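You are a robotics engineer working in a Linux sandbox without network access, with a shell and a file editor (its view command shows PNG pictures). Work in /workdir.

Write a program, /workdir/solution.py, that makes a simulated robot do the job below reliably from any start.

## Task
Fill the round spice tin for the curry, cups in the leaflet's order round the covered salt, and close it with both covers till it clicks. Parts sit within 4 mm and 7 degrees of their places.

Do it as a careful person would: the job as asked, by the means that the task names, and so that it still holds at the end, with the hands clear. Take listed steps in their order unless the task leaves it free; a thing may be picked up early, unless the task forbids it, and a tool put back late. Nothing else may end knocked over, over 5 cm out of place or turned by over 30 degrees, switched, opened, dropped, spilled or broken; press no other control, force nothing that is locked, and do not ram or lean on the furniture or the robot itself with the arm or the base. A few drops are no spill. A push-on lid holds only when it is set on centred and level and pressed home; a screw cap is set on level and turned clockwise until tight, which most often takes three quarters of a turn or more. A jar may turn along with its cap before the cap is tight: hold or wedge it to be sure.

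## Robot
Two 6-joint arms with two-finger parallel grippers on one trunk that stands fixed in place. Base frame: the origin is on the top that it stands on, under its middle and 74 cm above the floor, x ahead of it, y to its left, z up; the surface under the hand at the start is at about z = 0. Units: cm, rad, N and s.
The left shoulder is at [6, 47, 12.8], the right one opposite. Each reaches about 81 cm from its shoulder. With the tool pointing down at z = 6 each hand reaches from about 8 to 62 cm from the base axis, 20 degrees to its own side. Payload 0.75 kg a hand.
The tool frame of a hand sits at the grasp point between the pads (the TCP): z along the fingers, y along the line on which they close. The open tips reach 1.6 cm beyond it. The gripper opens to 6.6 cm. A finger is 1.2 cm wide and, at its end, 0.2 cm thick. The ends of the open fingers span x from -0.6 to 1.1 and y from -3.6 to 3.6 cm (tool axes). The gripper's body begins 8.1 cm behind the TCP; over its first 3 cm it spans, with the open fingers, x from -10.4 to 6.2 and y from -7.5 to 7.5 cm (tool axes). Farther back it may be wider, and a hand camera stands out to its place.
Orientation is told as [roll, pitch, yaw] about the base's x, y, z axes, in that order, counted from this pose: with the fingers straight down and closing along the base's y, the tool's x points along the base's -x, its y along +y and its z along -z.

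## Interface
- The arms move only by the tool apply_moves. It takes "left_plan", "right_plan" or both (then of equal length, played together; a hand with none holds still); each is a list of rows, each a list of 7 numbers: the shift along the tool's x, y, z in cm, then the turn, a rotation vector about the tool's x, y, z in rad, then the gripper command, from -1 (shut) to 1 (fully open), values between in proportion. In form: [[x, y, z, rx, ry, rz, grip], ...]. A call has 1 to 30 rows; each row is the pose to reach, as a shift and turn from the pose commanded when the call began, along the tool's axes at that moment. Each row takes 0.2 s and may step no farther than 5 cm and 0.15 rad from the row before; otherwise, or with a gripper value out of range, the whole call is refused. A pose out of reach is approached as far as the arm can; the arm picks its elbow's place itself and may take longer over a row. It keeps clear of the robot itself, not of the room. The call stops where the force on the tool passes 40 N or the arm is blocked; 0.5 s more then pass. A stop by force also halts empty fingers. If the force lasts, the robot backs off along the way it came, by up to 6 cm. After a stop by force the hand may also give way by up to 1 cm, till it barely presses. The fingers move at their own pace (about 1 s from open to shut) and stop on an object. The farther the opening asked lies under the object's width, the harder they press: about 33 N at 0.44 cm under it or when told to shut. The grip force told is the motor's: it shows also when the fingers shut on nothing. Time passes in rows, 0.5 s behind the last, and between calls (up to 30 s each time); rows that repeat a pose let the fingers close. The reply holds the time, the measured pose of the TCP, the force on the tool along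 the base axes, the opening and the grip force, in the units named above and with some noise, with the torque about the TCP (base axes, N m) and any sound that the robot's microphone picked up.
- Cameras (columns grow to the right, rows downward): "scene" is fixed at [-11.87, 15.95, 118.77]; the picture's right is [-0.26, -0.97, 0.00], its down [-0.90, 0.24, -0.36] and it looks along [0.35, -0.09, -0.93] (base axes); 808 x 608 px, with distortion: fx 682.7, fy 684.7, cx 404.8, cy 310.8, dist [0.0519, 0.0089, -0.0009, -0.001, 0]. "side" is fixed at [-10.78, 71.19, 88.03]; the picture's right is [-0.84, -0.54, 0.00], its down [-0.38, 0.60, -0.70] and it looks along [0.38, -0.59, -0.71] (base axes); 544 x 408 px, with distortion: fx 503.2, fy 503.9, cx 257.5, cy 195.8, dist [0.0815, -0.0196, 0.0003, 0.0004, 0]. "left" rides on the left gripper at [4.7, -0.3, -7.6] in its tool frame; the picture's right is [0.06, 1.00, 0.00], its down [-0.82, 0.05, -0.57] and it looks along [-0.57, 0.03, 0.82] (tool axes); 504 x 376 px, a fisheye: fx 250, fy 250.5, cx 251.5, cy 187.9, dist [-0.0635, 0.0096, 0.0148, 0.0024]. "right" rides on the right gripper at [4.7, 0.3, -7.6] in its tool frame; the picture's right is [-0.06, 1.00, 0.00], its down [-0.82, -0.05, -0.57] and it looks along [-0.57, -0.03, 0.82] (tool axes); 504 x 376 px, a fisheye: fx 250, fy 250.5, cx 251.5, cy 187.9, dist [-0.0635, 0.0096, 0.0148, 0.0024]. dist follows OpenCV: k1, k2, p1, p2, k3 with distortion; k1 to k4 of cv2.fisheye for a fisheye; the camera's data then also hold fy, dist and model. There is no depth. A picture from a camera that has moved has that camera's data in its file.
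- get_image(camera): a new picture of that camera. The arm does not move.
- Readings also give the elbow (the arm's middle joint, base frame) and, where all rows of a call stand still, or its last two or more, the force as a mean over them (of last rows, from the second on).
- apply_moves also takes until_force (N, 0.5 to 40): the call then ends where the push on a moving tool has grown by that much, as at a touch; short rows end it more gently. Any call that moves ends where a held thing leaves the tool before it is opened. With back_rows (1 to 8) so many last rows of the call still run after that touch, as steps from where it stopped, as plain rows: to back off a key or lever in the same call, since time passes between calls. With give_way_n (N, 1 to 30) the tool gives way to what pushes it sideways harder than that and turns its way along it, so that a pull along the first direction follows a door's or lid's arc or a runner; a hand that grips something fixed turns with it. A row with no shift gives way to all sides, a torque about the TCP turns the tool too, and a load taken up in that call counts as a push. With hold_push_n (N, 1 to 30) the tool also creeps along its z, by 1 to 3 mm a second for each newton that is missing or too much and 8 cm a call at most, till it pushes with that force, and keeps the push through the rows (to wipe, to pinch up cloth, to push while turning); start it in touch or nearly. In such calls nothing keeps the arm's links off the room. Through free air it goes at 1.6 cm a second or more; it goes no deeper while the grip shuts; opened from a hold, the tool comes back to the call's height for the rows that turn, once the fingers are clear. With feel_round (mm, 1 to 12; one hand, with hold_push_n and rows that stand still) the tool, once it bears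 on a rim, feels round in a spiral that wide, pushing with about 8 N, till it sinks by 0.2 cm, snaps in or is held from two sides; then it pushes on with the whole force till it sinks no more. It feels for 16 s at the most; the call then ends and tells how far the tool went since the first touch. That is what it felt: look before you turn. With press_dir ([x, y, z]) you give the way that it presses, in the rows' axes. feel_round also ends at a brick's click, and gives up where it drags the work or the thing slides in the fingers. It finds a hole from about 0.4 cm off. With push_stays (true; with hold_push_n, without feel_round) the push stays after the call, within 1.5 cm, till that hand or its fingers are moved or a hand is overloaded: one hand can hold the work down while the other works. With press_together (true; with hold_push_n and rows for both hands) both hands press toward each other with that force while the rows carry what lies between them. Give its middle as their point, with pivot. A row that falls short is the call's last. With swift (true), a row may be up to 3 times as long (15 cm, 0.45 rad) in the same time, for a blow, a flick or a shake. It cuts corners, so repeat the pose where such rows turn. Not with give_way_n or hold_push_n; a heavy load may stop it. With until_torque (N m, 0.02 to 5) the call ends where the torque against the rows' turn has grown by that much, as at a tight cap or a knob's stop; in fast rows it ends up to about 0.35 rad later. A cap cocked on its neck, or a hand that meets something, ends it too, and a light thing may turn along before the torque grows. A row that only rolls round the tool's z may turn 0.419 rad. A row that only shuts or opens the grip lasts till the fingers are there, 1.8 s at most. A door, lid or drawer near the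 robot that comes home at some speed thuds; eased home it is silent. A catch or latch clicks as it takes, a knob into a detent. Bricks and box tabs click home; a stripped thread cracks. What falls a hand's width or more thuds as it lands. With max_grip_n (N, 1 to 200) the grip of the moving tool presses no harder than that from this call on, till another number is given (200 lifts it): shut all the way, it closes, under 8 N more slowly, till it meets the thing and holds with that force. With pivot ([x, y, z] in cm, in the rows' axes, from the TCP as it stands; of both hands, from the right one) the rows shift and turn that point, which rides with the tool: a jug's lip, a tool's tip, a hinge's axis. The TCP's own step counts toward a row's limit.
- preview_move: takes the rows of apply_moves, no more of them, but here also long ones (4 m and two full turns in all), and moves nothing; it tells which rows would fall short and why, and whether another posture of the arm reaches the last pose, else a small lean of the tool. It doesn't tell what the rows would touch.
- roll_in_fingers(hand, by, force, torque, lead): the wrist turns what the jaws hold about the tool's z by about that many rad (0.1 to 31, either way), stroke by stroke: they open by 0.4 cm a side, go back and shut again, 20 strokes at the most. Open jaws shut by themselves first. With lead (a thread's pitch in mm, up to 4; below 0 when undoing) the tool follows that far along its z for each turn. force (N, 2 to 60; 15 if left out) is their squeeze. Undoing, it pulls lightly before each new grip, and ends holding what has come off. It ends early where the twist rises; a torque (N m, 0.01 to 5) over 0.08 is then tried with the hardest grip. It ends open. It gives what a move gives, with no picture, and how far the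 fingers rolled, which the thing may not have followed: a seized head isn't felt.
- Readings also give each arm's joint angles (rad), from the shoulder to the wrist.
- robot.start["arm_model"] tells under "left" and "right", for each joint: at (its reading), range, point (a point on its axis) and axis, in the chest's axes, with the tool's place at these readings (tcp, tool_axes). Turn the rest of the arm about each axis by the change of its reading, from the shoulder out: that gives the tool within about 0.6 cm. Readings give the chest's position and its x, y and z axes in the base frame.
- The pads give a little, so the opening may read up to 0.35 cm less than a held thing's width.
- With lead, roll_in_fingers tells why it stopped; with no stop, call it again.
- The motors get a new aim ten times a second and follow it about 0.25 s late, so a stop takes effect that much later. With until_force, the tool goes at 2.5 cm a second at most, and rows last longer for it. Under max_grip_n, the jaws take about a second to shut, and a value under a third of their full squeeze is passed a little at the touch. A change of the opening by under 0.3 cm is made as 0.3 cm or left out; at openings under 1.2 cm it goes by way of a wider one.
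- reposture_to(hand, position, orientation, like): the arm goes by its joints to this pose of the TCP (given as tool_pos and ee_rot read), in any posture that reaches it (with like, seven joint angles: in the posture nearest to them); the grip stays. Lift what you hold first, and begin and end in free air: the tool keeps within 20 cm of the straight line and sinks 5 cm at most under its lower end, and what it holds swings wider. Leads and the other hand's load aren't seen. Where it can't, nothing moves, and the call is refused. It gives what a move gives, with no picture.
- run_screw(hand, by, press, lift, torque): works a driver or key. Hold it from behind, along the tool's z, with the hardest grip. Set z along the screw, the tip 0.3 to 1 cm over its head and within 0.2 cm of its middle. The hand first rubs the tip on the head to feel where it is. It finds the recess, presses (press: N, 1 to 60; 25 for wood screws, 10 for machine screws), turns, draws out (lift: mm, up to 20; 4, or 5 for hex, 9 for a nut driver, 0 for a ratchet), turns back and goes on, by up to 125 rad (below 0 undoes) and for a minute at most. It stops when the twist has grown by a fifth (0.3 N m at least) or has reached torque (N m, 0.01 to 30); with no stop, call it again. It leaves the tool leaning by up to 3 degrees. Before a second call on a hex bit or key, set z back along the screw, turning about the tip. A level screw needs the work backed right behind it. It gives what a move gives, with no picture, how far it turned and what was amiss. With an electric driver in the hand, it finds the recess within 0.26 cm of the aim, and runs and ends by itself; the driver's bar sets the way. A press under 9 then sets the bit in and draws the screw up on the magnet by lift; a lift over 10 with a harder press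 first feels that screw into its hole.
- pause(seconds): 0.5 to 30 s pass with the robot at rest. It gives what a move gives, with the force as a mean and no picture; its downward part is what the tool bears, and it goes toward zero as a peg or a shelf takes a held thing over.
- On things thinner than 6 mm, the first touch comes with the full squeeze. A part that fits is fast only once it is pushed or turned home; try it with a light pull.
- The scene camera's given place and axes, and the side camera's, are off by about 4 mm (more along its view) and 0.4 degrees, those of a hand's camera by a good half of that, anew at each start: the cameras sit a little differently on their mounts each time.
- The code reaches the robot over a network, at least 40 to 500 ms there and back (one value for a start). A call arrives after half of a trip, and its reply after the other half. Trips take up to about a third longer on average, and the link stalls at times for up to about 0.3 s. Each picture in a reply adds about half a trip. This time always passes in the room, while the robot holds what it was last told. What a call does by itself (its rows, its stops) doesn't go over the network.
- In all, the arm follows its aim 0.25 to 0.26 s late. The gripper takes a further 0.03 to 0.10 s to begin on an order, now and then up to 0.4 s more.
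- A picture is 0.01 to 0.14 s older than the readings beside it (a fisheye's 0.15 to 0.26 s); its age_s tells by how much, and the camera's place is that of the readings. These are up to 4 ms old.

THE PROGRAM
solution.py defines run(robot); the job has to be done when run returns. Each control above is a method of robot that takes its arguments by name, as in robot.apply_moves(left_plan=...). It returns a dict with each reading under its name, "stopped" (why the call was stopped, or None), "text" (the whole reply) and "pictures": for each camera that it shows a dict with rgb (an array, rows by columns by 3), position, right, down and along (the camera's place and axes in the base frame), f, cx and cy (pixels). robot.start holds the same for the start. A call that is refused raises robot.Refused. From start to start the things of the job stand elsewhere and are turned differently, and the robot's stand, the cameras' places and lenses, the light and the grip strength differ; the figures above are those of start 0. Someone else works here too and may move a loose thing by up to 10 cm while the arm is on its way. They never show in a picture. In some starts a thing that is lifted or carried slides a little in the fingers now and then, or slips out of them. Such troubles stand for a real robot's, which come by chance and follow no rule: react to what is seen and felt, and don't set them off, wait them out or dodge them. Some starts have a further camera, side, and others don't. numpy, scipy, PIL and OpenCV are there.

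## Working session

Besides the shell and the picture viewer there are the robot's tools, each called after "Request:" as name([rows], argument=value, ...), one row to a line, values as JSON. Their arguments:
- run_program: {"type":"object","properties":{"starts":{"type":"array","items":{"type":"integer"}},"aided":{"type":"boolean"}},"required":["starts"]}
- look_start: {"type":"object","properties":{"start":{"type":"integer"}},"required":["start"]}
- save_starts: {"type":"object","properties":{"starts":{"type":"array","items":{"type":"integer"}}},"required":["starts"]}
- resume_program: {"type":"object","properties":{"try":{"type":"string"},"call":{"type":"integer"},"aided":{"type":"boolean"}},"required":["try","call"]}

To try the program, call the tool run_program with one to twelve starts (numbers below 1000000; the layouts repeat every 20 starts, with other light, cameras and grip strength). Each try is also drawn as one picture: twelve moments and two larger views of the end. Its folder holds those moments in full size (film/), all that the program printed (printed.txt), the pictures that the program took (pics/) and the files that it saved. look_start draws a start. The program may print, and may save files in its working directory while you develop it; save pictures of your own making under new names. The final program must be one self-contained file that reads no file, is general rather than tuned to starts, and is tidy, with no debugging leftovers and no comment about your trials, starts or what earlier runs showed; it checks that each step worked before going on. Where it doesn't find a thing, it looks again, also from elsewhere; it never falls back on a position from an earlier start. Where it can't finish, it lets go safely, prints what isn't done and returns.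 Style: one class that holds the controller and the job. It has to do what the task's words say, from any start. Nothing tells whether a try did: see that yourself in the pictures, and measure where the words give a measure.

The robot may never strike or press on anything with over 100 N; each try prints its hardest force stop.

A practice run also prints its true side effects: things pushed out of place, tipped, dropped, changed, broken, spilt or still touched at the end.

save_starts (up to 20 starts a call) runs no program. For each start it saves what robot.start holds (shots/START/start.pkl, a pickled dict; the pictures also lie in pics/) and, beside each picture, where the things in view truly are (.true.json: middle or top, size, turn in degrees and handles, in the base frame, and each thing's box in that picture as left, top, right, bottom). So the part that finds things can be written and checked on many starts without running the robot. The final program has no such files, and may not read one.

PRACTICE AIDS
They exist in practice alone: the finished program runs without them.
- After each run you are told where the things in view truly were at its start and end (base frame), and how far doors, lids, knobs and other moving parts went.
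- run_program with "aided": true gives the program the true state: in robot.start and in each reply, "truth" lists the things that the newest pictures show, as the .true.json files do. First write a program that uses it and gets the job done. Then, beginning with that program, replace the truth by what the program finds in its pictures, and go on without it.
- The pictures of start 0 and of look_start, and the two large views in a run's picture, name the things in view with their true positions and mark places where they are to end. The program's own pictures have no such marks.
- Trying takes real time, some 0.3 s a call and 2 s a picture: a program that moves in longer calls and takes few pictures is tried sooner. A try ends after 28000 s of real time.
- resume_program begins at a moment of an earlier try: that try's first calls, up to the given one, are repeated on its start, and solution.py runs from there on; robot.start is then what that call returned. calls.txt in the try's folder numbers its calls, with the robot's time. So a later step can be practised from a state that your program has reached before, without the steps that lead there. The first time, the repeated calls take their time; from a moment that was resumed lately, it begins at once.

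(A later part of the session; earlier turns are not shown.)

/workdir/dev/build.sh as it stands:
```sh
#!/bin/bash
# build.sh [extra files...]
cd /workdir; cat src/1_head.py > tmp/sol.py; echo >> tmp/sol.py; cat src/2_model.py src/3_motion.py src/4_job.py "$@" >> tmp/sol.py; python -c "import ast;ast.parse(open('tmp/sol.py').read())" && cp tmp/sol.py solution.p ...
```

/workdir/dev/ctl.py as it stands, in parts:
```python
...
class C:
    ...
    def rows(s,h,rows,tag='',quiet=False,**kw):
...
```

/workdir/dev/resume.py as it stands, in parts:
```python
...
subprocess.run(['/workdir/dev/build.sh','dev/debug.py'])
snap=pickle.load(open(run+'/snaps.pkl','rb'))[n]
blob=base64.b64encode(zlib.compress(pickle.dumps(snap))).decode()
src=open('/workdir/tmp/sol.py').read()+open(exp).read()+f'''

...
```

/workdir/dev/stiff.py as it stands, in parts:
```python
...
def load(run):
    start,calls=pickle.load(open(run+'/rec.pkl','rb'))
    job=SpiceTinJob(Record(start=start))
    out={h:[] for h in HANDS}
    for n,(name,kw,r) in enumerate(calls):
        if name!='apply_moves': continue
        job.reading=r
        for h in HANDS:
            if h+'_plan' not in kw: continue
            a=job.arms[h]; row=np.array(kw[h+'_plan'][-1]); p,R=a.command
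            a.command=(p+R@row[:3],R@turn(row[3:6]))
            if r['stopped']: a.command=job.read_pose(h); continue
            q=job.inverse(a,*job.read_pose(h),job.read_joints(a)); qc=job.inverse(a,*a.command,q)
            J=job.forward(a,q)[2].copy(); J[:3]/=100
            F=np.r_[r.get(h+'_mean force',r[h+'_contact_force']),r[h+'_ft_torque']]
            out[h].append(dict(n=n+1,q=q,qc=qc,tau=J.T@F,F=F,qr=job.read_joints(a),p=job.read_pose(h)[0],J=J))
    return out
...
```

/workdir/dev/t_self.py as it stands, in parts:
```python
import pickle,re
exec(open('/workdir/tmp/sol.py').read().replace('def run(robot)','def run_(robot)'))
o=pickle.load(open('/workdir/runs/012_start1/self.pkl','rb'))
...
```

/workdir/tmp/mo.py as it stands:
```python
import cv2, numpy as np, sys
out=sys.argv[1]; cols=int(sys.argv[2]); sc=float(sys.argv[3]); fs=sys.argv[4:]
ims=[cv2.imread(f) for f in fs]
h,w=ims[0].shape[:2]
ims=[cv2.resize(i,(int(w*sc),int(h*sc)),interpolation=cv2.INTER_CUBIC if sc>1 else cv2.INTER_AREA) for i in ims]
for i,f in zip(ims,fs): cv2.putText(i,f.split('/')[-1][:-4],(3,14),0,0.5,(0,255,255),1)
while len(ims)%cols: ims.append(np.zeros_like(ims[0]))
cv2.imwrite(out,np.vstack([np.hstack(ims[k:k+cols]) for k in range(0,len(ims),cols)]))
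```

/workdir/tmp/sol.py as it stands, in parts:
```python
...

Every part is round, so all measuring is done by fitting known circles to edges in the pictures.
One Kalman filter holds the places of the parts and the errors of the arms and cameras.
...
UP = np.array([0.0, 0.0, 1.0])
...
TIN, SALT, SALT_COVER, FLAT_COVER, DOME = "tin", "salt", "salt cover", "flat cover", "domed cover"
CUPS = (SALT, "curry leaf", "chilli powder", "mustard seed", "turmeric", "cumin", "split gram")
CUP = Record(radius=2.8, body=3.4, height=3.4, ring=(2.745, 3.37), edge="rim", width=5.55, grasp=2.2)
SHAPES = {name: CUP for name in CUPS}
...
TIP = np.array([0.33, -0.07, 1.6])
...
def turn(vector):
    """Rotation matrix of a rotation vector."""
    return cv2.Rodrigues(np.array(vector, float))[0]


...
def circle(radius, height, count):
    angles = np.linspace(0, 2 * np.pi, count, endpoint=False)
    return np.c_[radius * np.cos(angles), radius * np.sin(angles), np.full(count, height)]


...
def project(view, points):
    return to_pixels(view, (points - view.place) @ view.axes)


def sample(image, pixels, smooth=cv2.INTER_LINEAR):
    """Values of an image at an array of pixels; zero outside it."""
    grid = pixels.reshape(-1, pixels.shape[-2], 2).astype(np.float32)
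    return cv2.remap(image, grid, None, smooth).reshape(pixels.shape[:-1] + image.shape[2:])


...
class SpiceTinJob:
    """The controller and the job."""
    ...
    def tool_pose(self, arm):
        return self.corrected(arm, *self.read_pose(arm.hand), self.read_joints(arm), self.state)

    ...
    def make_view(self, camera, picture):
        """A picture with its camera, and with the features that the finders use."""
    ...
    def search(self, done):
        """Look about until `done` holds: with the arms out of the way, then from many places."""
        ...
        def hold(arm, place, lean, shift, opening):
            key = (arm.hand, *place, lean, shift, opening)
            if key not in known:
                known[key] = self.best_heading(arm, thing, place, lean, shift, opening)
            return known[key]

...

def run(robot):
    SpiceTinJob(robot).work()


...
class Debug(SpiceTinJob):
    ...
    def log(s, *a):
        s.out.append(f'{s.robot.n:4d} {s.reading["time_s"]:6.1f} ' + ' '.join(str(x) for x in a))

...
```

View /workdir/runs/013_start1/film.png

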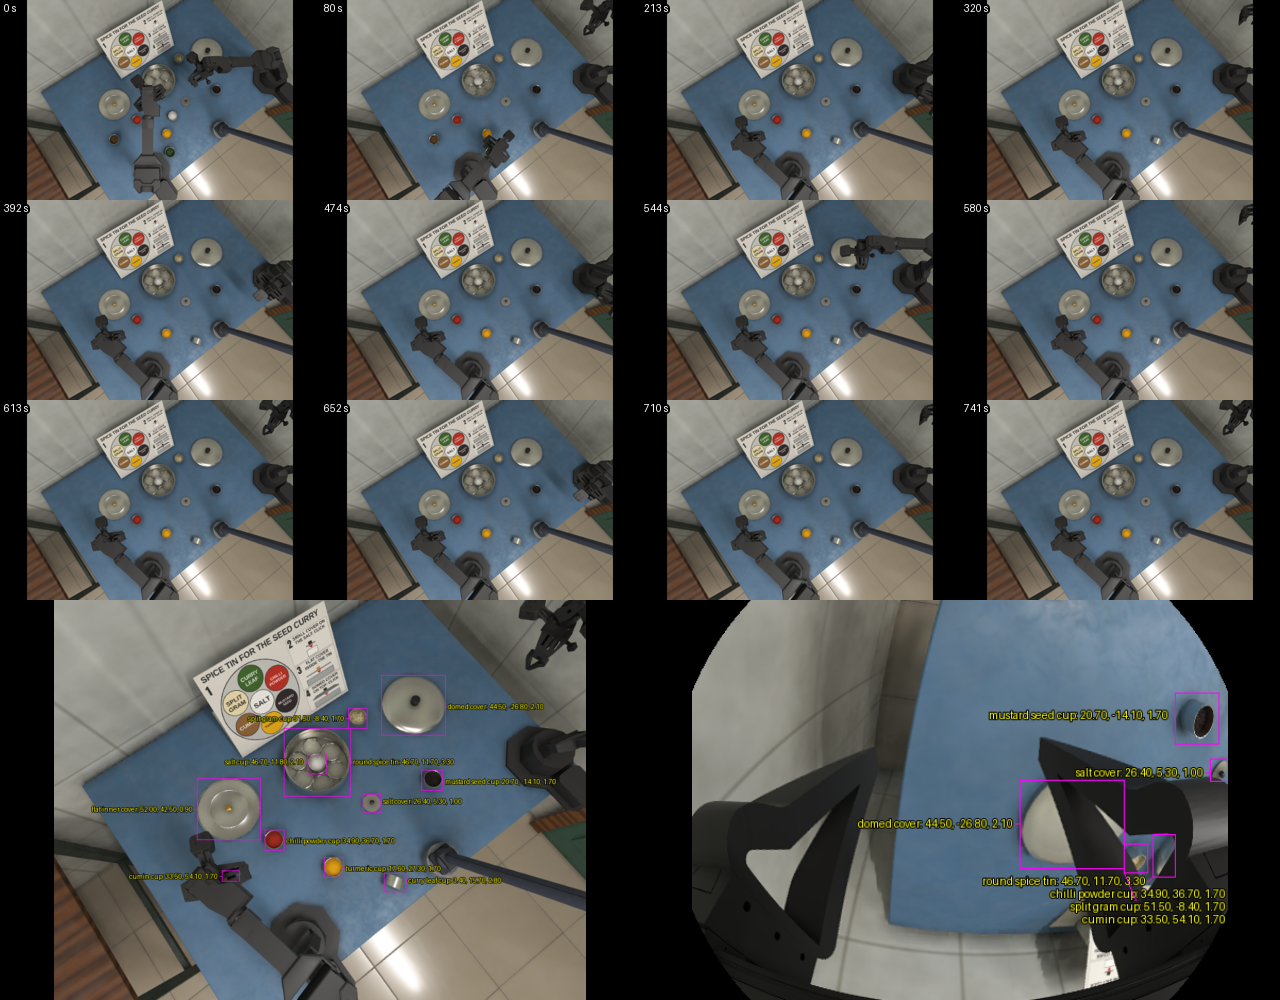

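```bash
cd /workdir
cat > dev/held.py <<'E'
"""held.py runs...: per hold, estimate minus truth (z, tilt) over the looks"""
import sys,re,numpy as np
np.set_printoptions(precision=2,suppress=True,linewidth=200)
num=lambda s:np.array([float(x) for x in re.findall(r'-?\d+\.?\d*',s)])
tot=0
for run in sys.argv[1:]:
    holds=[]
    for l in open(run+'/log.txt'):
        if ' PICK ' in l: holds.append((re.search(r'PICK (.*?) \[',l)[1],[]))
        m=re.search(r'HELD ([\d.]+)( SLID)? off (\[.*?\]) at (\[.*?\]) tilt (\[.*?\]) true (\[.*?\]) (\[.*?\]) (\S+)',l)
        if m: holds[-1][1].append((int(l[:4]),float(m[1]),bool(m[2]),num(m[3]),num(m[4]),np.hypot(*num(m[5])),num(m[6]),num(m[7]),float(m[8])))
    for n,H in holds:
        if not H: continue
        tot+=1
        dz=np.array([h[4][2]-(h[7].mean()-{'salt cover':.95,'flat cover':.85,'domed cover':2.15}.get(n,1.7)) for h in H]); tt=np.array([h[8] for h in H]); et=np.array([h[5] for h in H])
        if np.ptp(dz)>.45 or tt.max()>3 or any(h[2] for h in H) or min(h[1] for h in H)<.7:
            print(run[-10:],n[:8],H[0][0],'dz',' '.join('%.1f'%d for d in dz),'| tilt',' '.join('%d/%d'%(a,round(b)) for a,b in zip(tt,et)),'|',' '.join('%d%s'%(h[1]*100,'S'*h[2]) for h in H))
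print(tot)
E
python dev/held.py runs/013* | cut -c1-200
```

```text
13_start11 turmeric 125 dz -0.1 -0.0 -0.0 0.1 0.0 0.0 | tilt 0/0 1/0 0/1 0/1 1/0 1/1 | 72 90 82 83S 85 88
13_start11 salt cov 206 dz -0.1 -0.0 0.0 0.0 -0.0 | tilt 0/1 0/1 1/0 1/0 0/0 | 100S 98 97 96 99
13_start11 domed co 267 dz 0.0 -0.0 -0.0 -0.0 0.0 | tilt 0/1 1/1 0/0 0/0 1/1 | 90 79 75 95 74S
13_start13 salt cov 202 dz 0.1 -0.1 -0.1 -0.0 0.0 -0.1 | tilt 0/0 1/1 1/0 1/0 1/0 0/0 | 75 79S 85 78 89 77
013_start7 split gr 173 dz -0.0 -1.0 | tilt 1/1 0/6 | 89 79S
013_start9 mustard  103 dz 0.0 0.2 0.3 0.1 0.1 0.0 | tilt 0/0 3/2 2/0 2/0 2/0 0/0 | 93 73 81 87S 92 98
013_start9 salt cov 214 dz -0.0 0.0 0.0 0.0 0.0 0.0 | tilt 0/0 0/0 0/0 0/0 0/0 0/0 | 80 62 54 80 80 100
013_start9 flat cov 253 dz -0.0 0.1 0.1 0.1 0.1 | tilt 0/0 1/1 0/0 0/0 1/1 | 100 100S 100 100 100S
55
```

```bash
cd /workdir; awk '$1>=101 && $1<=117' runs/013_start9/log.txt | cut -c1-190; echo; awk '$1>=171 && $1<=180' runs/013_start7/log.txt | cut -c1-190; OWN=1 S=2 C=2 python dev/replay.py runs/013_start7 173 175 >/dev/null; cp tmp/a.png tmp/a1.png; OWN=1 S=2 C=2 python dev/replay.py runs/013_start9 103 105 > /dev/null; python tmp/mo.py tmp/b.png 1 0.7 tmp/a1.png tmp/a.png
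```

```text
 101  169.2    TEXT {'max_grip_n': 20} [] None
 101  169.2   fingers 0 -> 5.45 19.5 shift [-0.05  0.02 -0.12]
 102  172.1   move r 9 by [0.  0.  8.4] err [-0.15 -0.19 -0.32] [ 0.1  0.2 -0.1] F [ 0.  0. -5.] op 5.45 b [  9 -11  -8 -19   6  19]
 103  172.1  look right 2  inn [0.03 0.05 0.04] HELD 0.93 off [ 0.16 -0.06  3.91] at [ 33.11 -50.16   8.14] tilt [-0.  -0.2] true [33.4, -50.7] [8.1, 11.5] 0
 103  172.1 PUT mustard seed [ 15.43 -16.17   0.4 ] head 53
 104  177.5   move r 19 by [-17.79  34.71   0.26] err [ 0.07 -0.11  0.16] [-0.  -1.4 -0.4] F [-2. -6. -2.] op 5.4 b [ -1  -2 -13   3  10  -6]
 105  177.5  look right 4  inn [ 0.09 -0.07 -0.09] HELD 0.73 off [ 0.21 -0.06  3.94] at [ 15.79 -16.11   8.43] tilt [-1.5 -0. ] true [16.2, -16.2] [8.0, 11.8] 3
 106  179.9   move r 4 by [-0.13  0.23 -1.74] err [0.13 0.11 0.4 ] [ 0.  -0.5  0.1] F [-0.  1.  3.] op 5.4 b [-3  1 -1 11 -1 -9]
 107  181.8   move r 4 by [-0.13 -0.11 -2.3 ] err [0.04 0.03 0.09] [0.3 0.1 0.1] F [-0.  1.  2.] op 5.4 b [ 0  4 -2  7  1 -2]
 108  181.8  look right 4  inn [-0.03  0.06  0.05] HELD 0.81 off [ 0.26 -0.06  3.98] at [ 15.53 -15.8    4.91] tilt [ 0.2 -0.3] true [16.0, -15.9] [4.5, 8.2] 2
 109  184.2   move r 4 by [-0.13 -0.33 -1.51] err [-0.04  0.06 -0.03] [ 0.1  0.2 -0. ] F [1. 1. 3.] op 5.4 b [ 0  2 -1  4  1 -1]
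 110  184.2  look right 5  inn [-0.01 -0.01  0.  ] HELD 0.87 SLID off [ 0.25 -0.05  4.13] at [ 15.34 -16.09   3.23] tilt [0.4 0.3] true [15.8, -16.2] [3.0, 6.6] 2
 111  186.6   move r 3 by [ 0.04 -0.07 -1.22] err [-0.07 -0.06 -0.07] [-0.4 -0.1 -0. ] F [1. 1. 3.] op 5.4 b [-3 -1  0  7 -3 -7]
 112  186.6  look right 5  inn [ 0.   -0.    0.01] HELD 0.92 off [ 0.24 -0.04  4.14] at [ 15.34 -16.23   1.93] tilt [-0.1  0.4] true [15.8, -16.4] [1.7, 5.3] 2
 113  189.2   move r 5 by [ 0.07  0.06 -1.47] err [-0.04  0.05  0.09] [ 0.1 -0.1  0.1] F [ 1. -0.  7.] op 5.4 b [-3 -1  0  7 -3 -7]
 114  191.1   bear 2 [0.04 0.09 0.08] F [-0.58, 0.31, 10.11]
 115  191.1  look right 5  inn [-0.   -0.05 -0.01] HELD 0.98 off [ 0.25 -0.04  4.18] at [ 15.43 -16.11   0.42] tilt [-0.1 -0.1] true [15.9, -16.2] [0.4, 3.8] 0
 116  193.7   fingers 6.1 -> 6.1 0.0 shift [ 0.    0.01 -0.01]
 117  196.2   move r 7 by [0.   0.   5.45] err [-0.03 -0.05 -0.25] [-0.2  0.1  0.2] F [-0. -0. -4.] op 6.1 b [-3 -6 -3  7  1 -4]

 171  296.7    TEXT {'max_grip_n': 20} [] None
 171  296.7   fingers 0 -> 5.5 17.9 shift [-0.01 -0.07 -0.05]
 172  299.9   move r 10 by [0.  0.  8.4] err [-0.05 -0.12 -0.42] [-0.5  0.5 -0.2] F [-1. -0. -5.] op 5.5 b [ 0 -8  0 -2 -2 -4]
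 173  299.9  look right 5  inn [-0.05  0.02 -0.02] HELD 0.89 off [ 0.34 -0.08  4.05] at [ 35.4  -19.58   7.94] tilt [0.6 0.5] true [35.0, -19.6] [7.9, 11.4] 1
 174  304.4   move r 14 by [-21.64  19.6    0.47] err [0.2  0.   0.03] [ 0.1 -0.6 -0.1] F [-2. -8. -3.] op 5.5 b [ 0 -7 -2  8  1 -7]
 175  304.4  look right 7  inn [ 0.   -0.13 -0.05] HELD 0.79 SLID off [ 0.62 -0.08  5.17] at [14.19 -0.38  7.26] tilt [0.6 6.1] true [13.9, -0.1] [8.3, 11.7] 0
 176  307.7   move r 7 by [-0.24 -0.17 -6.03] err [ 0.02 -0.   -0.1 ] [-0.3 -0.3  0.3] F [ 2.  8. -1.] op 5.5 b [ -2 -10   1  14  -1  -7]
 177  309.9   move r 5 by [-0.02  0.   -1.2 ] err [0.04 0.02 0.27] [ 0.3 -0.3  0.2] F [0. 1. 3.] op 5.5 b [ -2 -10   1  14  -1  -7]
 178  311.4   fingers 6.6 -> 6.6 0.0 shift [ 0.05 -0.01 -0.09]
 179  314.0   move r 7 by [0.   0.   4.83] err [ 0.06 -0.05 -0.17] [-0.4 -0.  -0.3] F [ 0. -0. -4.] op 6.6 b [ -1 -15   3  17  -5 -13]
 180  314.0    RELEASED split gram [13.7, -0.1, 1.7] [0.0, 3.4] tilt 0 tin [38.6, -0.9, 3.3]
 180  314.0  look right 5  inn [ 0.03 -0.   -0.04]
```

View /workdir/tmp/b.png

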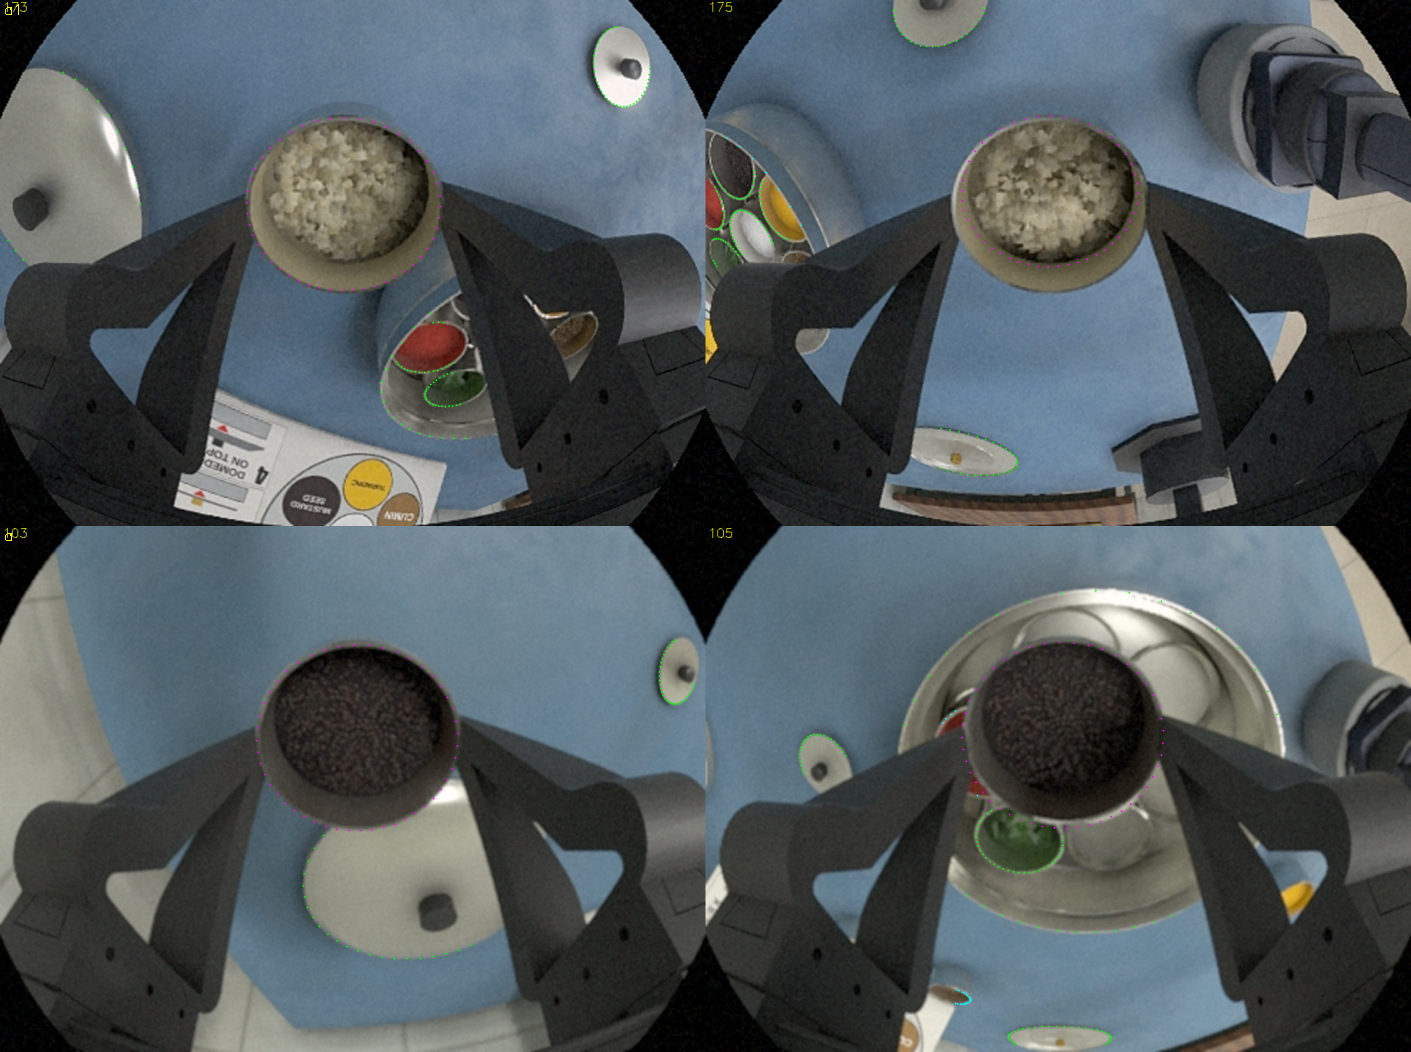

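```bash
cd /workdir; cat dev/resume.py; cat > dev/helddata.py <<'E'
"""helddata.py runs... -> tmp/held.pkl: in-hand pictures with camera in the tool frame and the pose at the grasp"""
import sys,pickle,re,__main__
exec(open('/workdir/tmp/sol.py').read().replace('def run(robot)','def run_(robot)'))
class U(pickle.Unpickler):
    def find_class(s,m,n): return super().find_class(m,n)
out=[]
num=lambda s:np.array([float(x) for x in re.findall(r'-?\d+\.?\d*',s)])
for run in sys.argv[1:]:
    start,calls=pickle.load(open(run+'/rec.pkl','rb')); snaps=pickle.load(open(run+'/snaps.pkl','rb')); T={}; hold={}; k=0
    for l in open(run+'/log.txt'):
        if ' PICK ' in l: k+=1
        m=re.search(r'HELD ([\d.]+)( SLID)? off (\[.*?\]) at (\[.*?\]) tilt (\[.*?\]) true (\[.*?\]) (\[.*?\]) (\S+)',l)
        if m: T[int(l[:4])]=(k,num(m[3]),num(m[4]),num(m[6]),num(m[7]),float(m[8]))
    for n,t in T.items():
        job=SpiceTinJob.__new__(SpiceTinJob); job.__dict__.update(snaps[n]); cam=calls[n-1][1]['camera']
        job.reading=next(c[2] for c in calls[n-1::-1] if 'time_s' in c[2] and 'left_opening' in c[2])
        arm=job.arms[cam]; p=dict(calls[n-1][2]['pictures'][cam]); png=p['rgb']; p['rgb']=cv2.imdecode(png,-1)
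        v=job.make_view(cam,p); e=job.state[arm.lens_slot]; place,axes=job.tool_pose(arm)
        hold.setdefault(t[0],(arm.held.offset.copy(),arm.held.axes.copy()))
        out.append(dict(run=run,n=n,hold=(run,t[0]),name=arm.held.thing.name,png=png,clear=cv2.imencode('.png',v.clear)[1],table=v.table,dist=v.dist,focal=v.focal,centre=v.centre,
            place=arm.lens+arm.lens_error+e[:3],axes=turn(e[3:])@arm.lens_axes,first=hold[t[0]],old=t[1],tool=(place,axes),true=t[3:],lean=arm.held.lean))
pickle.dump(out,open('/workdir/tmp/held.pkl','wb')); print(len(out))
E
dev/build.sh; python dev/helddata.py runs/011_start{0,3,4,5,6} runs/013_start{7,9,11,12,13} 2>&1 | tail -3
```

```text
"""resume.py RUNDIR LOOKCALL experiment.py : builds solution.py for resume_program at call LOOKCALL-1 (experiment defines experiment(job))"""
import sys,pickle,base64,zlib,subprocess
run,n,exp=sys.argv[1],int(sys.argv[2]),sys.argv[3]
subprocess.run(['/workdir/dev/build.sh','dev/debug.py'])
snap=pickle.load(open(run+'/snaps.pkl','rb'))[n]
blob=base64.b64encode(zlib.compress(pickle.dumps(snap))).decode()
src=open('/workdir/tmp/sol.py').read()+open(exp).read()+f'''

def run(robot):
    import base64, zlib
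    rec = Recorder(robot); rec.n = {n-1}
    job = Debug.__new__(Debug); job.__dict__.update(pickle.loads(zlib.decompress(base64.b64decode("{blob}"))))
    job.robot, job.reading, job.out = rec, robot.start, []
    for t in job.things.values(): t.shape = SHAPES[t.name]
    try: experiment(job)
    except Exception: job.log(traceback.format_exc()); print(traceback.format_exc()[-500:])
    finally:
        open('log.txt', 'w').write('\\n'.join(job.out) + '\\n'); pickle.dump((robot.start, rec.calls), open('rec.pkl', 'wb')); pickle.dump(job.snaps, open('snaps.pkl', 'wb'))
'''
open('/workdir/solution.py','w').write(src); print('resume at call',n-1)
606
```

```bash
cd /workdir; cat > dev/t_rings.py <<'E'
import sys,pickle
exec(open('/workdir/tmp/sol.py').read()); sys.path.insert(0,'dev')
np.set_printoptions(precision=2,suppress=True,linewidth=200)
D=pickle.load(open('tmp/held.pkl','rb'))
def mk(d):
    rgb=cv2.imdecode(d['png'],-1).astype(np.float32); soft=cv2.GaussianBlur(rgb,(0,0),.7)
    return Record(fisheye=True,dist=d['dist'],focal=d['focal'],centre=d['centre'],place=d['place'],axes=d['axes'],clear=cv2.imdecode(d['clear'],-1),colour=np.log((soft+8)/(d['table']+8)).astype(np.float32),rgb=rgb)
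def field(v,blur=.7,eps=.025):
    gy,gx=np.gradient(cv2.GaussianBlur(v.colour,(0,0),blur),axis=(0,1))
    e=((gx+1j*gy)**2).sum(2)/((gx**2+gy**2).sum(2)+eps**2)
    return np.float32(np.dstack([e.real,e.imag])*v.clear[...,None])
if __name__=='__main__':
    ims=[]
    for name in (*CUPS,SALT_COVER,FLAT_COVER,DOME):
        sh=SHAPES[name]; big=sh.radius>5
        rs=np.linspace(0.3,sh.radius+.6,150) if sh is not CUP else np.linspace(2,3.2,150); hs=np.linspace(-.3,sh.height+.4,150); M=0;k=0
        for d in [d for d in D if d['name']==name][::3]:
            v=mk(d); F=field(v); R=d['first'][1]; off=d['old']
            P=circle(1,0,32)[None,None]*rs[None,:,None,None]+hs[:,None,None,None]*UP
            px=project(v,off+P@R.T); t=np.roll(px,-1,2)-np.roll(px,1,2); t=(t[...,0]+1j*t[...,1])**2; t/=-np.abs(t)-1e-9
            f=sample(F,px); M=M+(f[...,0]*t.real+f[...,1]*t.imag).mean(2); k+=1
        M/=k; pk=np.argwhere((M==cv2.dilate(M,np.ones((9,9))))&(M>.2)); pk=sorted(pk,key=lambda p:-M[tuple(p)])[:5]
        print(name,k,' '.join('r%.2f h%.2f %.2f |'%(rs[j],hs[i],M[i,j]) for i,j in pk))
        im=cv2.applyColorMap(np.uint8(np.clip(M[::-1]/.8,0,1)*255),cv2.COLORMAP_JET); im=cv2.resize(im,(250,250)); cv2.putText(im,name,(3,14),0,.5,(255,255,255)); ims.append(im)
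    cv2.imwrite('tmp/a.png',np.vstack([np.hstack(ims[:5]),np.hstack(ims[5:])]))
E
python dev/t_rings.py
```

```text
salt 20 r2.48 h2.59 0.67 | r2.69 h3.44 0.63 | r2.12 h2.26 0.61 | r2.24 h2.18 0.59 | r2.46 h3.69 0.46 |
curry leaf 20 r2.64 h3.36 0.70 | r2.46 h3.55 0.45 | r2.64 h1.57 0.44 | r2.02 h2.40 0.43 | r2.32 h2.37 0.37 |
chilli powder 22 r2.63 h3.33 0.73 | r2.23 h2.84 0.51 | r2.09 h2.89 0.50 | r2.64 h2.18 0.50 | r2.04 h2.78 0.50 |
mustard seed 23 r2.64 h1.71 0.73 | r2.69 h3.25 0.72 | r2.60 h2.29 0.56 | r2.45 h3.63 0.43 | r2.78 h0.31 0.30 |
turmeric 21 r2.64 h3.30 0.74 | r2.48 h2.48 0.65 | r2.58 h2.81 0.63 | r2.32 h2.23 0.62 | r2.44 h3.61 0.60 |
cumin 20 r2.64 h1.79 0.71 | r2.68 h3.30 0.70 | r2.53 h3.55 0.46 | r2.46 h3.63 0.46 | r2.35 h2.81 0.38 |
split gram 22 r2.52 h2.53 0.67 | r2.77 h3.33 0.64 | r2.32 h2.81 0.51 | r2.80 h1.38 0.45 | r2.40 h3.74 0.44 |
salt cover 21 r2.82 h0.54 0.50 | r0.47 h2.02 0.39 | r0.74 h0.15 0.33 | r0.65 h1.71 0.31 | r0.40 h0.49 0.28 |
flat cover 17 r0.77 h0.15 0.47 | r0.64 h1.76 0.46 | r5.93 h0.20 0.32 | r9.59 h0.47 0.29 | r9.32 h0.15 0.28 |
domed cover 18 r1.47 h4.10 0.49 | r10.32 h1.28 0.35 | r1.54 h1.65 0.34 | r1.47 h1.41 0.33 | r1.54 h1.08 0.33 |
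```

View /workdir/tmp/a.png

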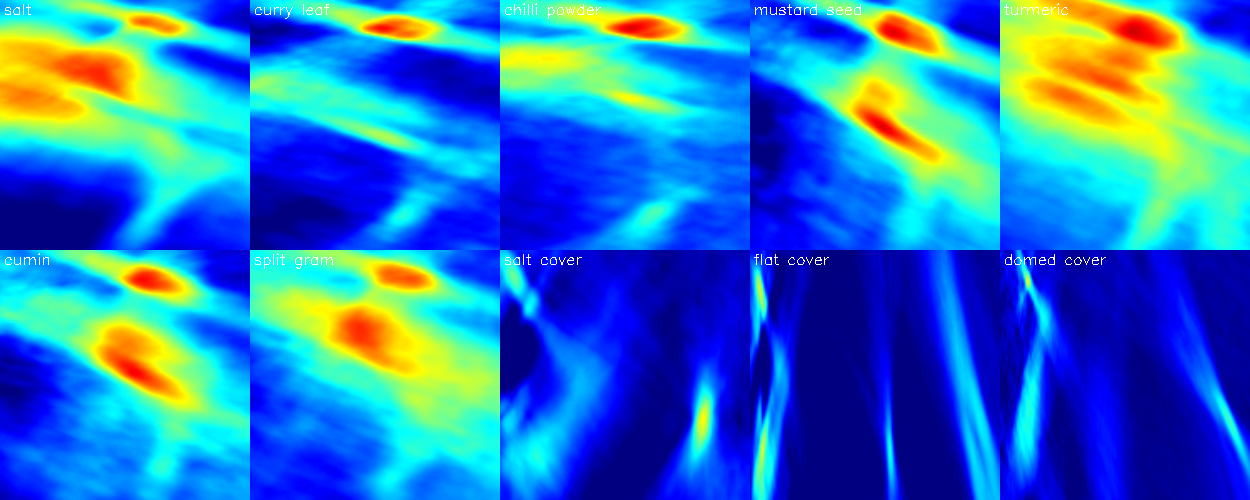

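```bash
cd /workdir; cat > dev/eng.py <<'E'
RINGS={id(CUP):((2.67,3.4,1),(2.8,3.35,1),(2.8,.2,-1)),
 id(SHAPES[SALT_COVER]):((2.82,.55,1),(.66,1.8,1)),
 id(SHAPES[FLAT_COVER]):((9.75,.35,1),(9.55,.45,1),(.66,1.72,1)),
 id(SHAPES[DOME]):((10.45,1.1,1),(1.47,4.12,1))}
def edge_field(view, blur):
    down, across = np.gradient(cv2.GaussianBlur(view.colour, (0, 0), blur), axis=(0, 1))
    doubled = ((across + 1j * down) ** 2).sum(2) / ((across ** 2 + down ** 2).sum(2) + (EPS / blur**.5) ** 2)
    return np.float32(np.dstack([doubled.real, doubled.imag, np.ones(doubled.shape)]) * view.clear[..., None])
EPS=.022
def support(view, field, shape, places, ups, count=40):
    eye = view.place - places
    above = (eye * ups).sum(1, keepdims=True)
    front = eye - above * ups
    away = np.linalg.norm(front, axis=1, keepdims=True) + 1e-6
    frames = np.stack([front / away, np.cross(ups, front / away), ups], 1)
    total = 0
    for radius, height, face in RINGS[id(shape)]:
        ring = circle(radius, height, count)
        pixels = project(view, places[:, None] + ring @ frames)
        along = (np.roll(pixels, 1, 1) - np.roll(pixels, -1, 1)) @ [1, 1j]
        along = along ** 2 / (np.abs(along) ** 2 + 1e-9)
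        shown = (face * (above - height) > 0) | (ring[:, 0] * away > radius ** 2)
        edges = sample(field, pixels) * shown[..., None] * min(1, radius/2)
        total = total + np.c_[-(edges[..., 0] * along.real + edges[..., 1] * along.imag).sum(1), edges[..., 2].sum(1)] / count
    return total
def climb(score, spreads, samples=1500, rounds=7, keep=30):
    random = np.random.default_rng(0)
    best = np.zeros((1, len(spreads)))
    for step in range(rounds):
        trials = np.vstack([best, best[random.integers(len(best), size=samples)] + random.normal(size=(samples, len(spreads))) * spreads * SHR ** step])
        scores = score(trials)
        best = trials[np.argsort(-scores)[:keep]]
    return best[0], scores.max()
SHR=.55
E
cat > dev/t_held.py <<'E'
exec(open('dev/t_rings.py').read().split("if __name__")[0]); exec(open('dev/eng.py').read()); import time,os
from multiprocessing import Pool
PEN=float(os.environ.get('PEN',.06)); BL=float(os.environ.get('BL',.8))
def fit(v,shape,off,up,first):
    F=edge_field(v,BL)
    def poses(c):
        R=Rotation.from_rotvec(c[:,3:]*[1,1,0])  if c.shape[1]==6 else Rotation.from_rotvec(np.c_[np.zeros(len(c)),c[:,3],np.zeros(len(c))])
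        return TIP+c[:,:3]+R.apply(off-TIP),R.apply(up)
    unit=np.array([.15,.04,.25,.05])
    def score(c):
        s=support(v,F,shape,*poses(c)); return s[:,0]/(s[:,1]+.2)-PEN*np.sqrt(((c/unit)**2).sum(1)+.3)
    c,s=climb(score,np.array([.25,.04,.4,.1])); p,u=poses(c[None]); q=support(v,F,shape,p,u)[0]
    return p[0],u[0],q[0]/(q[1]+.2)
def onehold(H):
    off,ax=H[0]['first']; up=ax[:,2]; rows=[]
    for d in H:
        sh=SHAPES[d['name']]; off,up,s=fit(mk(d),sh,off,up,H[0]['first']); p,R=d['tool']; at=p+R@off
        rows.append(np.r_[off-H[0]['first'][0],np.degrees(np.arccos((R@up)[2])),d['true'][2],at[2]-(d['true'][1].mean()-sh.height/2),s,d['old']-H[0]['first'][0]])
    return H[0]['name'],H[0]['run'][-10:],H[0]['n'],np.array(rows)
holds={}
for d in D: holds.setdefault(d['hold'],[]).append(d)
t0=time.time()
with Pool(2) as P: res=P.map(onehold,list(holds.values())[::int(os.environ.get('ST',1))])
print('%.0fs'%(time.time()-t0))
for name in (*CUPS,SALT_COVER,FLAT_COVER,DOME):
    R=[r[3] for r in res if r[0]==name]
    if not R: continue
    A=np.vstack(R); W=np.vstack([r-r.mean(0) for r in R])
    print('%-14s'%name,'mean',A[:,:3].mean(0),'sd',A[:,:3].std(0),'within',W[:,:3].std(0),'| old',A[:,7:].std(0),W[:,7:].std(0),'tilt err %.1f'%np.sqrt(np.mean((A[:,3]-A[:,4])**2)),'dz %.2f %.2f'%(A[:,5].mean(),A[:,5].std()),'sup %.2f min %.2f'%(A[:,6].mean(),A[:,6].min()))
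for name,run,n,r in res:
    if np.abs(r[:,3]-r[:,4]).max()>2.6 or np.abs(r[:,5]).max()>.35 or r[:,4].max()>2: print(name,run,n,'dz',r[:,5].round(1),'tilt',r[:,3].round(),r[:,4],'x',r[:,0])
E
OMP_NUM_THREADS=1 python dev/t_held.py
```

```text
37s
salt           mean [-0.12  0.02  0.08] sd [0.07 0.03 0.1 ] within [0.03 0.01 0.06] | old [0.06 0.02 0.06] [0.01 0.01 0.01] tilt err 1.1 dz -0.09 0.09 sup 0.76 min 0.62
curry leaf     mean [-0.12  0.02  0.22] sd [0.09 0.03 0.08] within [0.03 0.01 0.05] | old [0.05 0.02 0.03] [0.01 0.01 0.01] tilt err 0.8 dz -0.18 0.09 sup 0.80 min 0.60
chilli powder  mean [-0.12  0.02  0.2 ] sd [0.11 0.02 0.09] within [0.03 0.01 0.06] | old [0.05 0.03 0.03] [0.01 0.01 0.01] tilt err 0.9 dz -0.16 0.09 sup 0.81 min 0.67
mustard seed   mean [-0.08  0.02  0.18] sd [0.07 0.03 0.13] within [0.04 0.01 0.08] | old [0.05 0.03 0.06] [0.01 0.01 0.03] tilt err 1.0 dz -0.17 0.09 sup 0.81 min 0.75
turmeric       mean [-0.11  0.02  0.22] sd [0.06 0.02 0.11] within [0.03 0.01 0.08] | old [0.04 0.03 0.04] [0.02 0.02 0.02] tilt err 0.9 dz -0.20 0.10 sup 0.83 min 0.74
cumin          mean [-0.06  0.03  0.15] sd [0.05 0.03 0.11] within [0.03 0.01 0.07] | old [0.04 0.02 0.03] [0.01 0.01 0.02] tilt err 0.8 dz -0.14 0.08 sup 0.77 min 0.69
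split gram     mean [-0.12  0.03  0.08] sd [0.1  0.03 0.07] within [0.03 0.01 0.04] | old [0.06 0.05 0.15] [0.03 0.02 0.1 ] tilt err 1.4 dz -0.08 0.09 sup 0.78 min 0.64
salt cover     mean [-0.    0.02  0.12] sd [0.05 0.03 0.08] within [0.02 0.01 0.06] | old [0.04 0.03 0.08] [0.02 0.01 0.04] tilt err 1.2 dz -0.05 0.07 sup 0.68 min 0.54
flat cover     mean [-0.01  0.01 -0.02] sd [0.06 0.02 0.1 ] within [0.03 0.01 0.07] | old [0.02 0.01 0.07] [0.01 0.01 0.04] tilt err 0.6 dz 0.12 0.09 sup 0.68 min 0.60
domed cover    mean [ 0.02  0.01 -0.02] sd [0.04 0.01 0.04] within [0.01 0.01 0.01] | old [0.02 0.01 0.03] [0.01 0.01 0.02] tilt err 0.6 dz -0.01 0.05 sup 0.71 min 0.58
chilli powder 011_start0 107 dz [-0.  -0.2 -0.3 -0.3 -0.3 -0.3] tilt [0. 1. 2. 3. 3. 3.] [0. 0. 0. 1. 1. 0.] x [-0.03 -0.06 -0.16 -0.21 -0.22 -0.22]
turmeric 011_start0 177 dz [-0.  -0.1 -0.2 -0.1 -0.1 -0.1] tilt [0. 1. 2. 1. 1. 3.] [0. 1. 0. 0. 0. 0.] x [-0.04 -0.1  -0.08 -0.07 -0.11 -0.23]
split gram 011_start3 207 dz [-0.1  0.2] tilt [1. 6.] [0. 6.] x [-0.12 -0.15]
split gram 011_start3 226 dz [-0.1 -0.1 -0.3 -0.3 -0.3 -0.2] tilt [2. 2. 3. 3. 3. 4.] [0. 1. 1. 1. 1. 0.] x [-0.19 -0.15 -0.27 -0.29 -0.29 -0.34]
salt cover 011_start6 203 dz [-0.1  0.  -0.  -0.1  0. ] tilt [1. 1. 1. 2. 3.] [0. 1. 0. 1. 0.] x [-0.    0.   -0.03 -0.07 -0.05]
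curry leaf 013_start7 43 dz [-0.1 -0.1 -0.2 -0.2 -0.3 -0.4] tilt [1. 1. 1. 1. 1. 0.] [0. 1. 0. 0. 0. 0.] x [-0.07 -0.14 -0.12 -0.1  -0.12 -0.14]
mustard seed 013_start7 94 dz [-0.  -0.1 -0.2 -0.2 -0.2 -0.3] tilt [1. 0. 2. 3. 3. 3.] [0. 1. 0. 0. 0. 0.] x [-0.05 -0.08 -0.17 -0.28 -0.22 -0.23]
turmeric 013_start7 119 dz [-0.1 -0.3 -0.3 -0.4 -0.2 -0.2] tilt [1. 2. 1. 1. 0. 1.] [0. 0. 0. 1. 1. 0.] x [ 0.01 -0.06 -0.08 -0.06 -0.02 -0.03]
mustard seed 013_start9 103 dz [-0.1 -0.1 -0.2 -0.3 -0.3 -0.3] tilt [1. 3. 2. 2. 2. 2.] [0. 3. 2. 2. 2. 0.] x [-0.1  -0.1  -0.13 -0.16 -0.16 -0.08]
turmeric 013_start9 129 dz [-0.  -0.3 -0.3 -0.4 -0.3 -0.3] tilt [0. 1. 1. 1. 1. 0.] [0. 2. 0. 1. 1. 0.] x [-0.08 -0.08 -0.12 -0.12 -0.11 -0.11]
split gram 13_start11 181 dz [-0.1 -0.  -0.2 -0.1 -0.1 -0. ] tilt [1. 2. 1. 2. 3. 3.] [0. 1. 0. 0. 1. 0.] x [-0.08 -0.07 -0.06 -0.14 -0.17 -0.17]
mustard seed 13_start12 128 dz [-0.1 -0.1 -0.2 -0.3 -0.4 -0.3] tilt [0. 1. 1. 1. 1. 1.] [0. 0. 0. 0. 0. 0.] x [ 0.02  0.   -0.03 -0.05 -0.05 -0.02]
curry leaf 13_start13 45 dz [-0.1 -0.4 -0.2 -0.2 -0.3 -0.2] tilt [1. 1. 1. 1. 1. 0.] [1. 2. 0. 0. 0. 0.] x [-0.11 -0.12 -0.15 -0.12 -0.16 -0.12]
```

```bash
cd /workdir; cat > dev/t_held.py <<'E'
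exec(open('dev/t_rings.py').read().split("if __name__")[0]); exec(open('dev/eng.py').read()); import time,os
from multiprocessing import Pool
g=lambda k,d:float(os.environ.get(k,d))
PEN=g('PEN',.05); BL=g('BL',.7); EPS=g('EPS',.022); UN=g('UN',1)
RINGS[id(CUP)]=((g('R1',2.62),3.4,1),(g('R2',2.76),3.37,1),(2.78,.2,-1))
RINGS[id(SHAPES[SALT_COVER])]=((g('R3',2.79),.55,1),(.64,1.8,1))
def fit(v,shape,off,up):
    F=edge_field(v,BL)
    def poses(c):
        R=Rotation.from_rotvec(np.c_[np.zeros(len(c)),c[:,3],np.zeros(len(c))])
        return TIP+c[:,:3]+R.apply(off-TIP),R.apply(up)
    unit=np.array([.1,.04,.15,.025])*UN
    def score(c):
        s=support(v,F,shape,*poses(c)); return s[:,0]/(s[:,1]+.2)-PEN*np.log(1+((c/unit)**2).sum(1))
    c,s=climb(score,np.array([.25,.04,.4,.1])); p,u=poses(c[None]); q=support(v,F,shape,p,u)[0]
    return p[0],u[0],q[0]/(q[1]+.2)
def one(k):
    d=D[k]; off,ax=d['first']; up=ax[:,2]; sh=SHAPES[d['name']]; v=mk(d); r=np.random.default_rng(k); out=[]
    for slide in (0,1):
        R=turn([0,slide*r.normal()*.08,0]); o,u,s=fit(v,sh,TIP+R@(off-TIP)+slide*r.uniform(.2,.7)*up+slide*r.normal()*np.array([.1,0,0]),R@up)
        front=np.cross([0,1,0],up); out.append(np.r_[(o-off)@front,(o-off)[1],(o-off)@up,np.degrees(u@front),s])
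    return np.array(out)
ks=[k for k in range(0,len(D),int(g('ST',2))) if D[k]['true'][2]<2]
with Pool(2) as P: res=np.array(P.map(one,ks))
for nm,names in (('cups',CUPS),('saltc',[SALT_COVER]),('flat',[FLAT_COVER]),('dome',[DOME])):
    A=res[[D[k]['name'] in names for k in ks]]
    print('%-6s'%nm,' || '.join('%s sd %s max %s'%(a[:,:4].mean(0),a[:,:4].std(0),np.abs(a[:,[0,2,3]]).max(0)) for a in A.transpose(1,0,2)),'sup %.2f'%A[...,4].min())
E
export OMP_NUM_THREADS=1; python dev/t_held.py; PEN=.03 python dev/t_held.py;  PEN=.08 UN=2 python dev/t_held.py
```

```text
cups   [ 0.04  0.01 -0.01 -0.58] sd [0.08 0.02 0.06 0.68] max [0.36 0.29 2.79] || [ 0.04  0.03  0.04 -0.93] sd [0.18 0.04 0.14 2.33] max [0.56 0.43 9.82] sup 0.58
saltc  [-0.03  0.02 -0.03 -0.18] sd [0.02 0.02 0.04 0.4 ] max [0.08 0.16 1.09] || [-0.07  0.03  0.08 -1.21] sd [0.1  0.04 0.16 4.12] max [ 0.38  0.5  11.68] sup 0.52
flat   [ 0.01  0.01  0.   -0.12] sd [0.03 0.02 0.09 0.37] max [0.09 0.22 1.2 ] || [-0.06  0.02  0.08 -0.28] sd [0.15 0.04 0.2  1.92] max [0.57 0.73 4.95] sup 0.59
dome   [-0.    0.01 -0.   -0.31] sd [0.02 0.01 0.04 0.29] max [0.05 0.08 1.13] || [-0.03  0.02  0.05 -0.68] sd [0.04 0.03 0.06 0.43] max [0.15 0.15 1.69] sup 0.60
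cups   [ 0.06  0.02 -0.02 -0.82] sd [0.11 0.03 0.08 0.96] max [0.44 0.29 7.03] || [ 0.07  0.03  0.   -1.14] sd [0.18 0.04 0.13 2.28] max [ 0.73  0.5  11.97] sup 0.59
saltc  [-0.03  0.02 -0.02 -0.63] sd [0.04 0.03 0.09 1.58] max [0.11 0.33 8.41] || [-0.06  0.03  0.05 -1.1 ] sd [0.09 0.04 0.16 3.11] max [0.33 0.52 8.49] sup 0.58
flat   [-0.    0.01  0.01 -0.15] sd [0.08 0.03 0.1  0.42] max [0.31 0.23 1.24] || [-0.09  0.03  0.04 -0.62] sd [0.2  0.05 0.17 1.36] max [0.67 0.61 4.43] sup 0.60
dome   [-0.01  0.01  0.01 -0.42] sd [0.03 0.01 0.04 0.32] max [0.05 0.13 1.18] || [-0.03  0.03  0.04 -0.61] sd [0.04 0.04 0.05 0.38] max [0.15 0.15 1.48] sup 0.62
cups   [ 0.05  0.02 -0.02 -0.7 ] sd [0.08 0.02 0.07 0.71] max [0.36 0.31 2.76] || [ 0.02  0.03  0.06 -0.81] sd [0.18 0.03 0.14 2.65] max [ 0.57  0.56 11.3 ] sup 0.58
saltc  [-0.03  0.02 -0.04 -0.31] sd [0.03 0.03 0.05 0.61] max [0.09 0.16 1.5 ] || [-0.08  0.03  0.09 -1.07] sd [0.1  0.04 0.14 3.98] max [ 0.38  0.5  11.75] sup 0.52
flat   [ 0.01  0.01  0.   -0.16] sd [0.05 0.02 0.09 0.43] max [0.1  0.22 1.22] || [-0.04  0.03  0.08 -0.12] sd [0.12 0.04 0.16 1.78] max [0.31 0.6  5.42] sup 0.60
dome   [-0.01  0.01  0.   -0.39] sd [0.03 0.01 0.04 0.3 ] max [0.09 0.08 1.2 ] || [-0.03  0.02  0.05 -0.69] sd [0.05 0.03 0.06 0.45] max [0.15 0.16 1.68] sup 0.62
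```

```bash
cd /workdir; export OMP_NUM_THREADS=1; export R1=2.635 R2=2.775 R3=2.8; PEN=.08 python dev/t_held.py | head -2; PEN=.08 BL=.4 EPS=.04 python dev/t_held.py;  PEN=.06 BL=.4 EPS=.08 python dev/t_held.py
```

```text
cups   [ 0.02  0.01 -0.01 -0.24] sd [0.05 0.01 0.05 0.42] max [0.25 0.28 2.18] || [ 0.01  0.02  0.07 -0.44] sd [0.18 0.03 0.15 3.01] max [ 0.55  0.63 13.09] sup 0.36
saltc  [-0.02  0.01 -0.03 -0.09] sd [0.02 0.01 0.03 0.29] max [0.07 0.15 1.08] || [-0.06  0.02  0.1  -1.33] sd [0.09 0.03 0.16 3.99] max [ 0.34  0.45 10.96] sup 0.50
cups   [ 0.02  0.01  0.   -0.33] sd [0.05 0.02 0.05 0.47] max [0.24 0.29 1.58] || [ 0.01  0.03  0.06 -0.37] sd [0.19 0.04 0.15 3.  ] max [ 0.56  0.61 13.09] sup 0.34
saltc  [-0.03  0.02 -0.02 -0.21] sd [0.02 0.02 0.02 0.25] max [0.07 0.07 0.67] || [-0.06  0.03  0.08 -1.42] sd [0.08 0.04 0.12 3.56] max [ 0.3   0.44 11.24] sup 0.45
flat   [ 0.    0.   -0.01 -0.05] sd [0.03 0.01 0.08 0.24] max [0.06 0.22 0.64] || [-0.04  0.03  0.1  -0.48] sd [0.11 0.04 0.21 2.13] max [0.37 0.75 7.9 ] sup 0.36
dome   [ 0.    0.01  0.   -0.37] sd [0.02 0.01 0.04 0.28] max [0.04 0.08 1.24] || [-0.03  0.03  0.05 -0.63] sd [0.04 0.03 0.05 0.38] max [0.12 0.14 1.49] sup 0.47
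cups   [ 0.03  0.02 -0.   -0.45] sd [0.07 0.02 0.07 0.65] max [0.31 0.24 3.1 ] || [ 0.02  0.03  0.03 -0.45] sd [0.18 0.04 0.14 2.31] max [ 0.59  0.54 10.03] sup 0.30
saltc  [-0.04  0.02 -0.01 -0.29] sd [0.03 0.03 0.03 0.54] max [0.1  0.11 1.86] || [-0.07  0.04  0.05 -0.65] sd [0.08 0.04 0.09 3.  ] max [0.26 0.35 8.47] sup 0.38
flat   [-0.    0.01 -0.01 -0.08] sd [0.05 0.02 0.08 0.3 ] max [0.18 0.23 0.65] || [-0.05  0.03  0.09 -0.22] sd [0.12 0.04 0.21 1.87] max [0.36 0.75 8.17] sup 0.24
dome   [-0.    0.01  0.01 -0.46] sd [0.03 0.01 0.04 0.3 ] max [0.05 0.1  1.37] || [-0.03  0.03  0.04 -0.68] sd [0.04 0.04 0.05 0.3 ] max [0.13 0.14 1.52] sup 0.35
```

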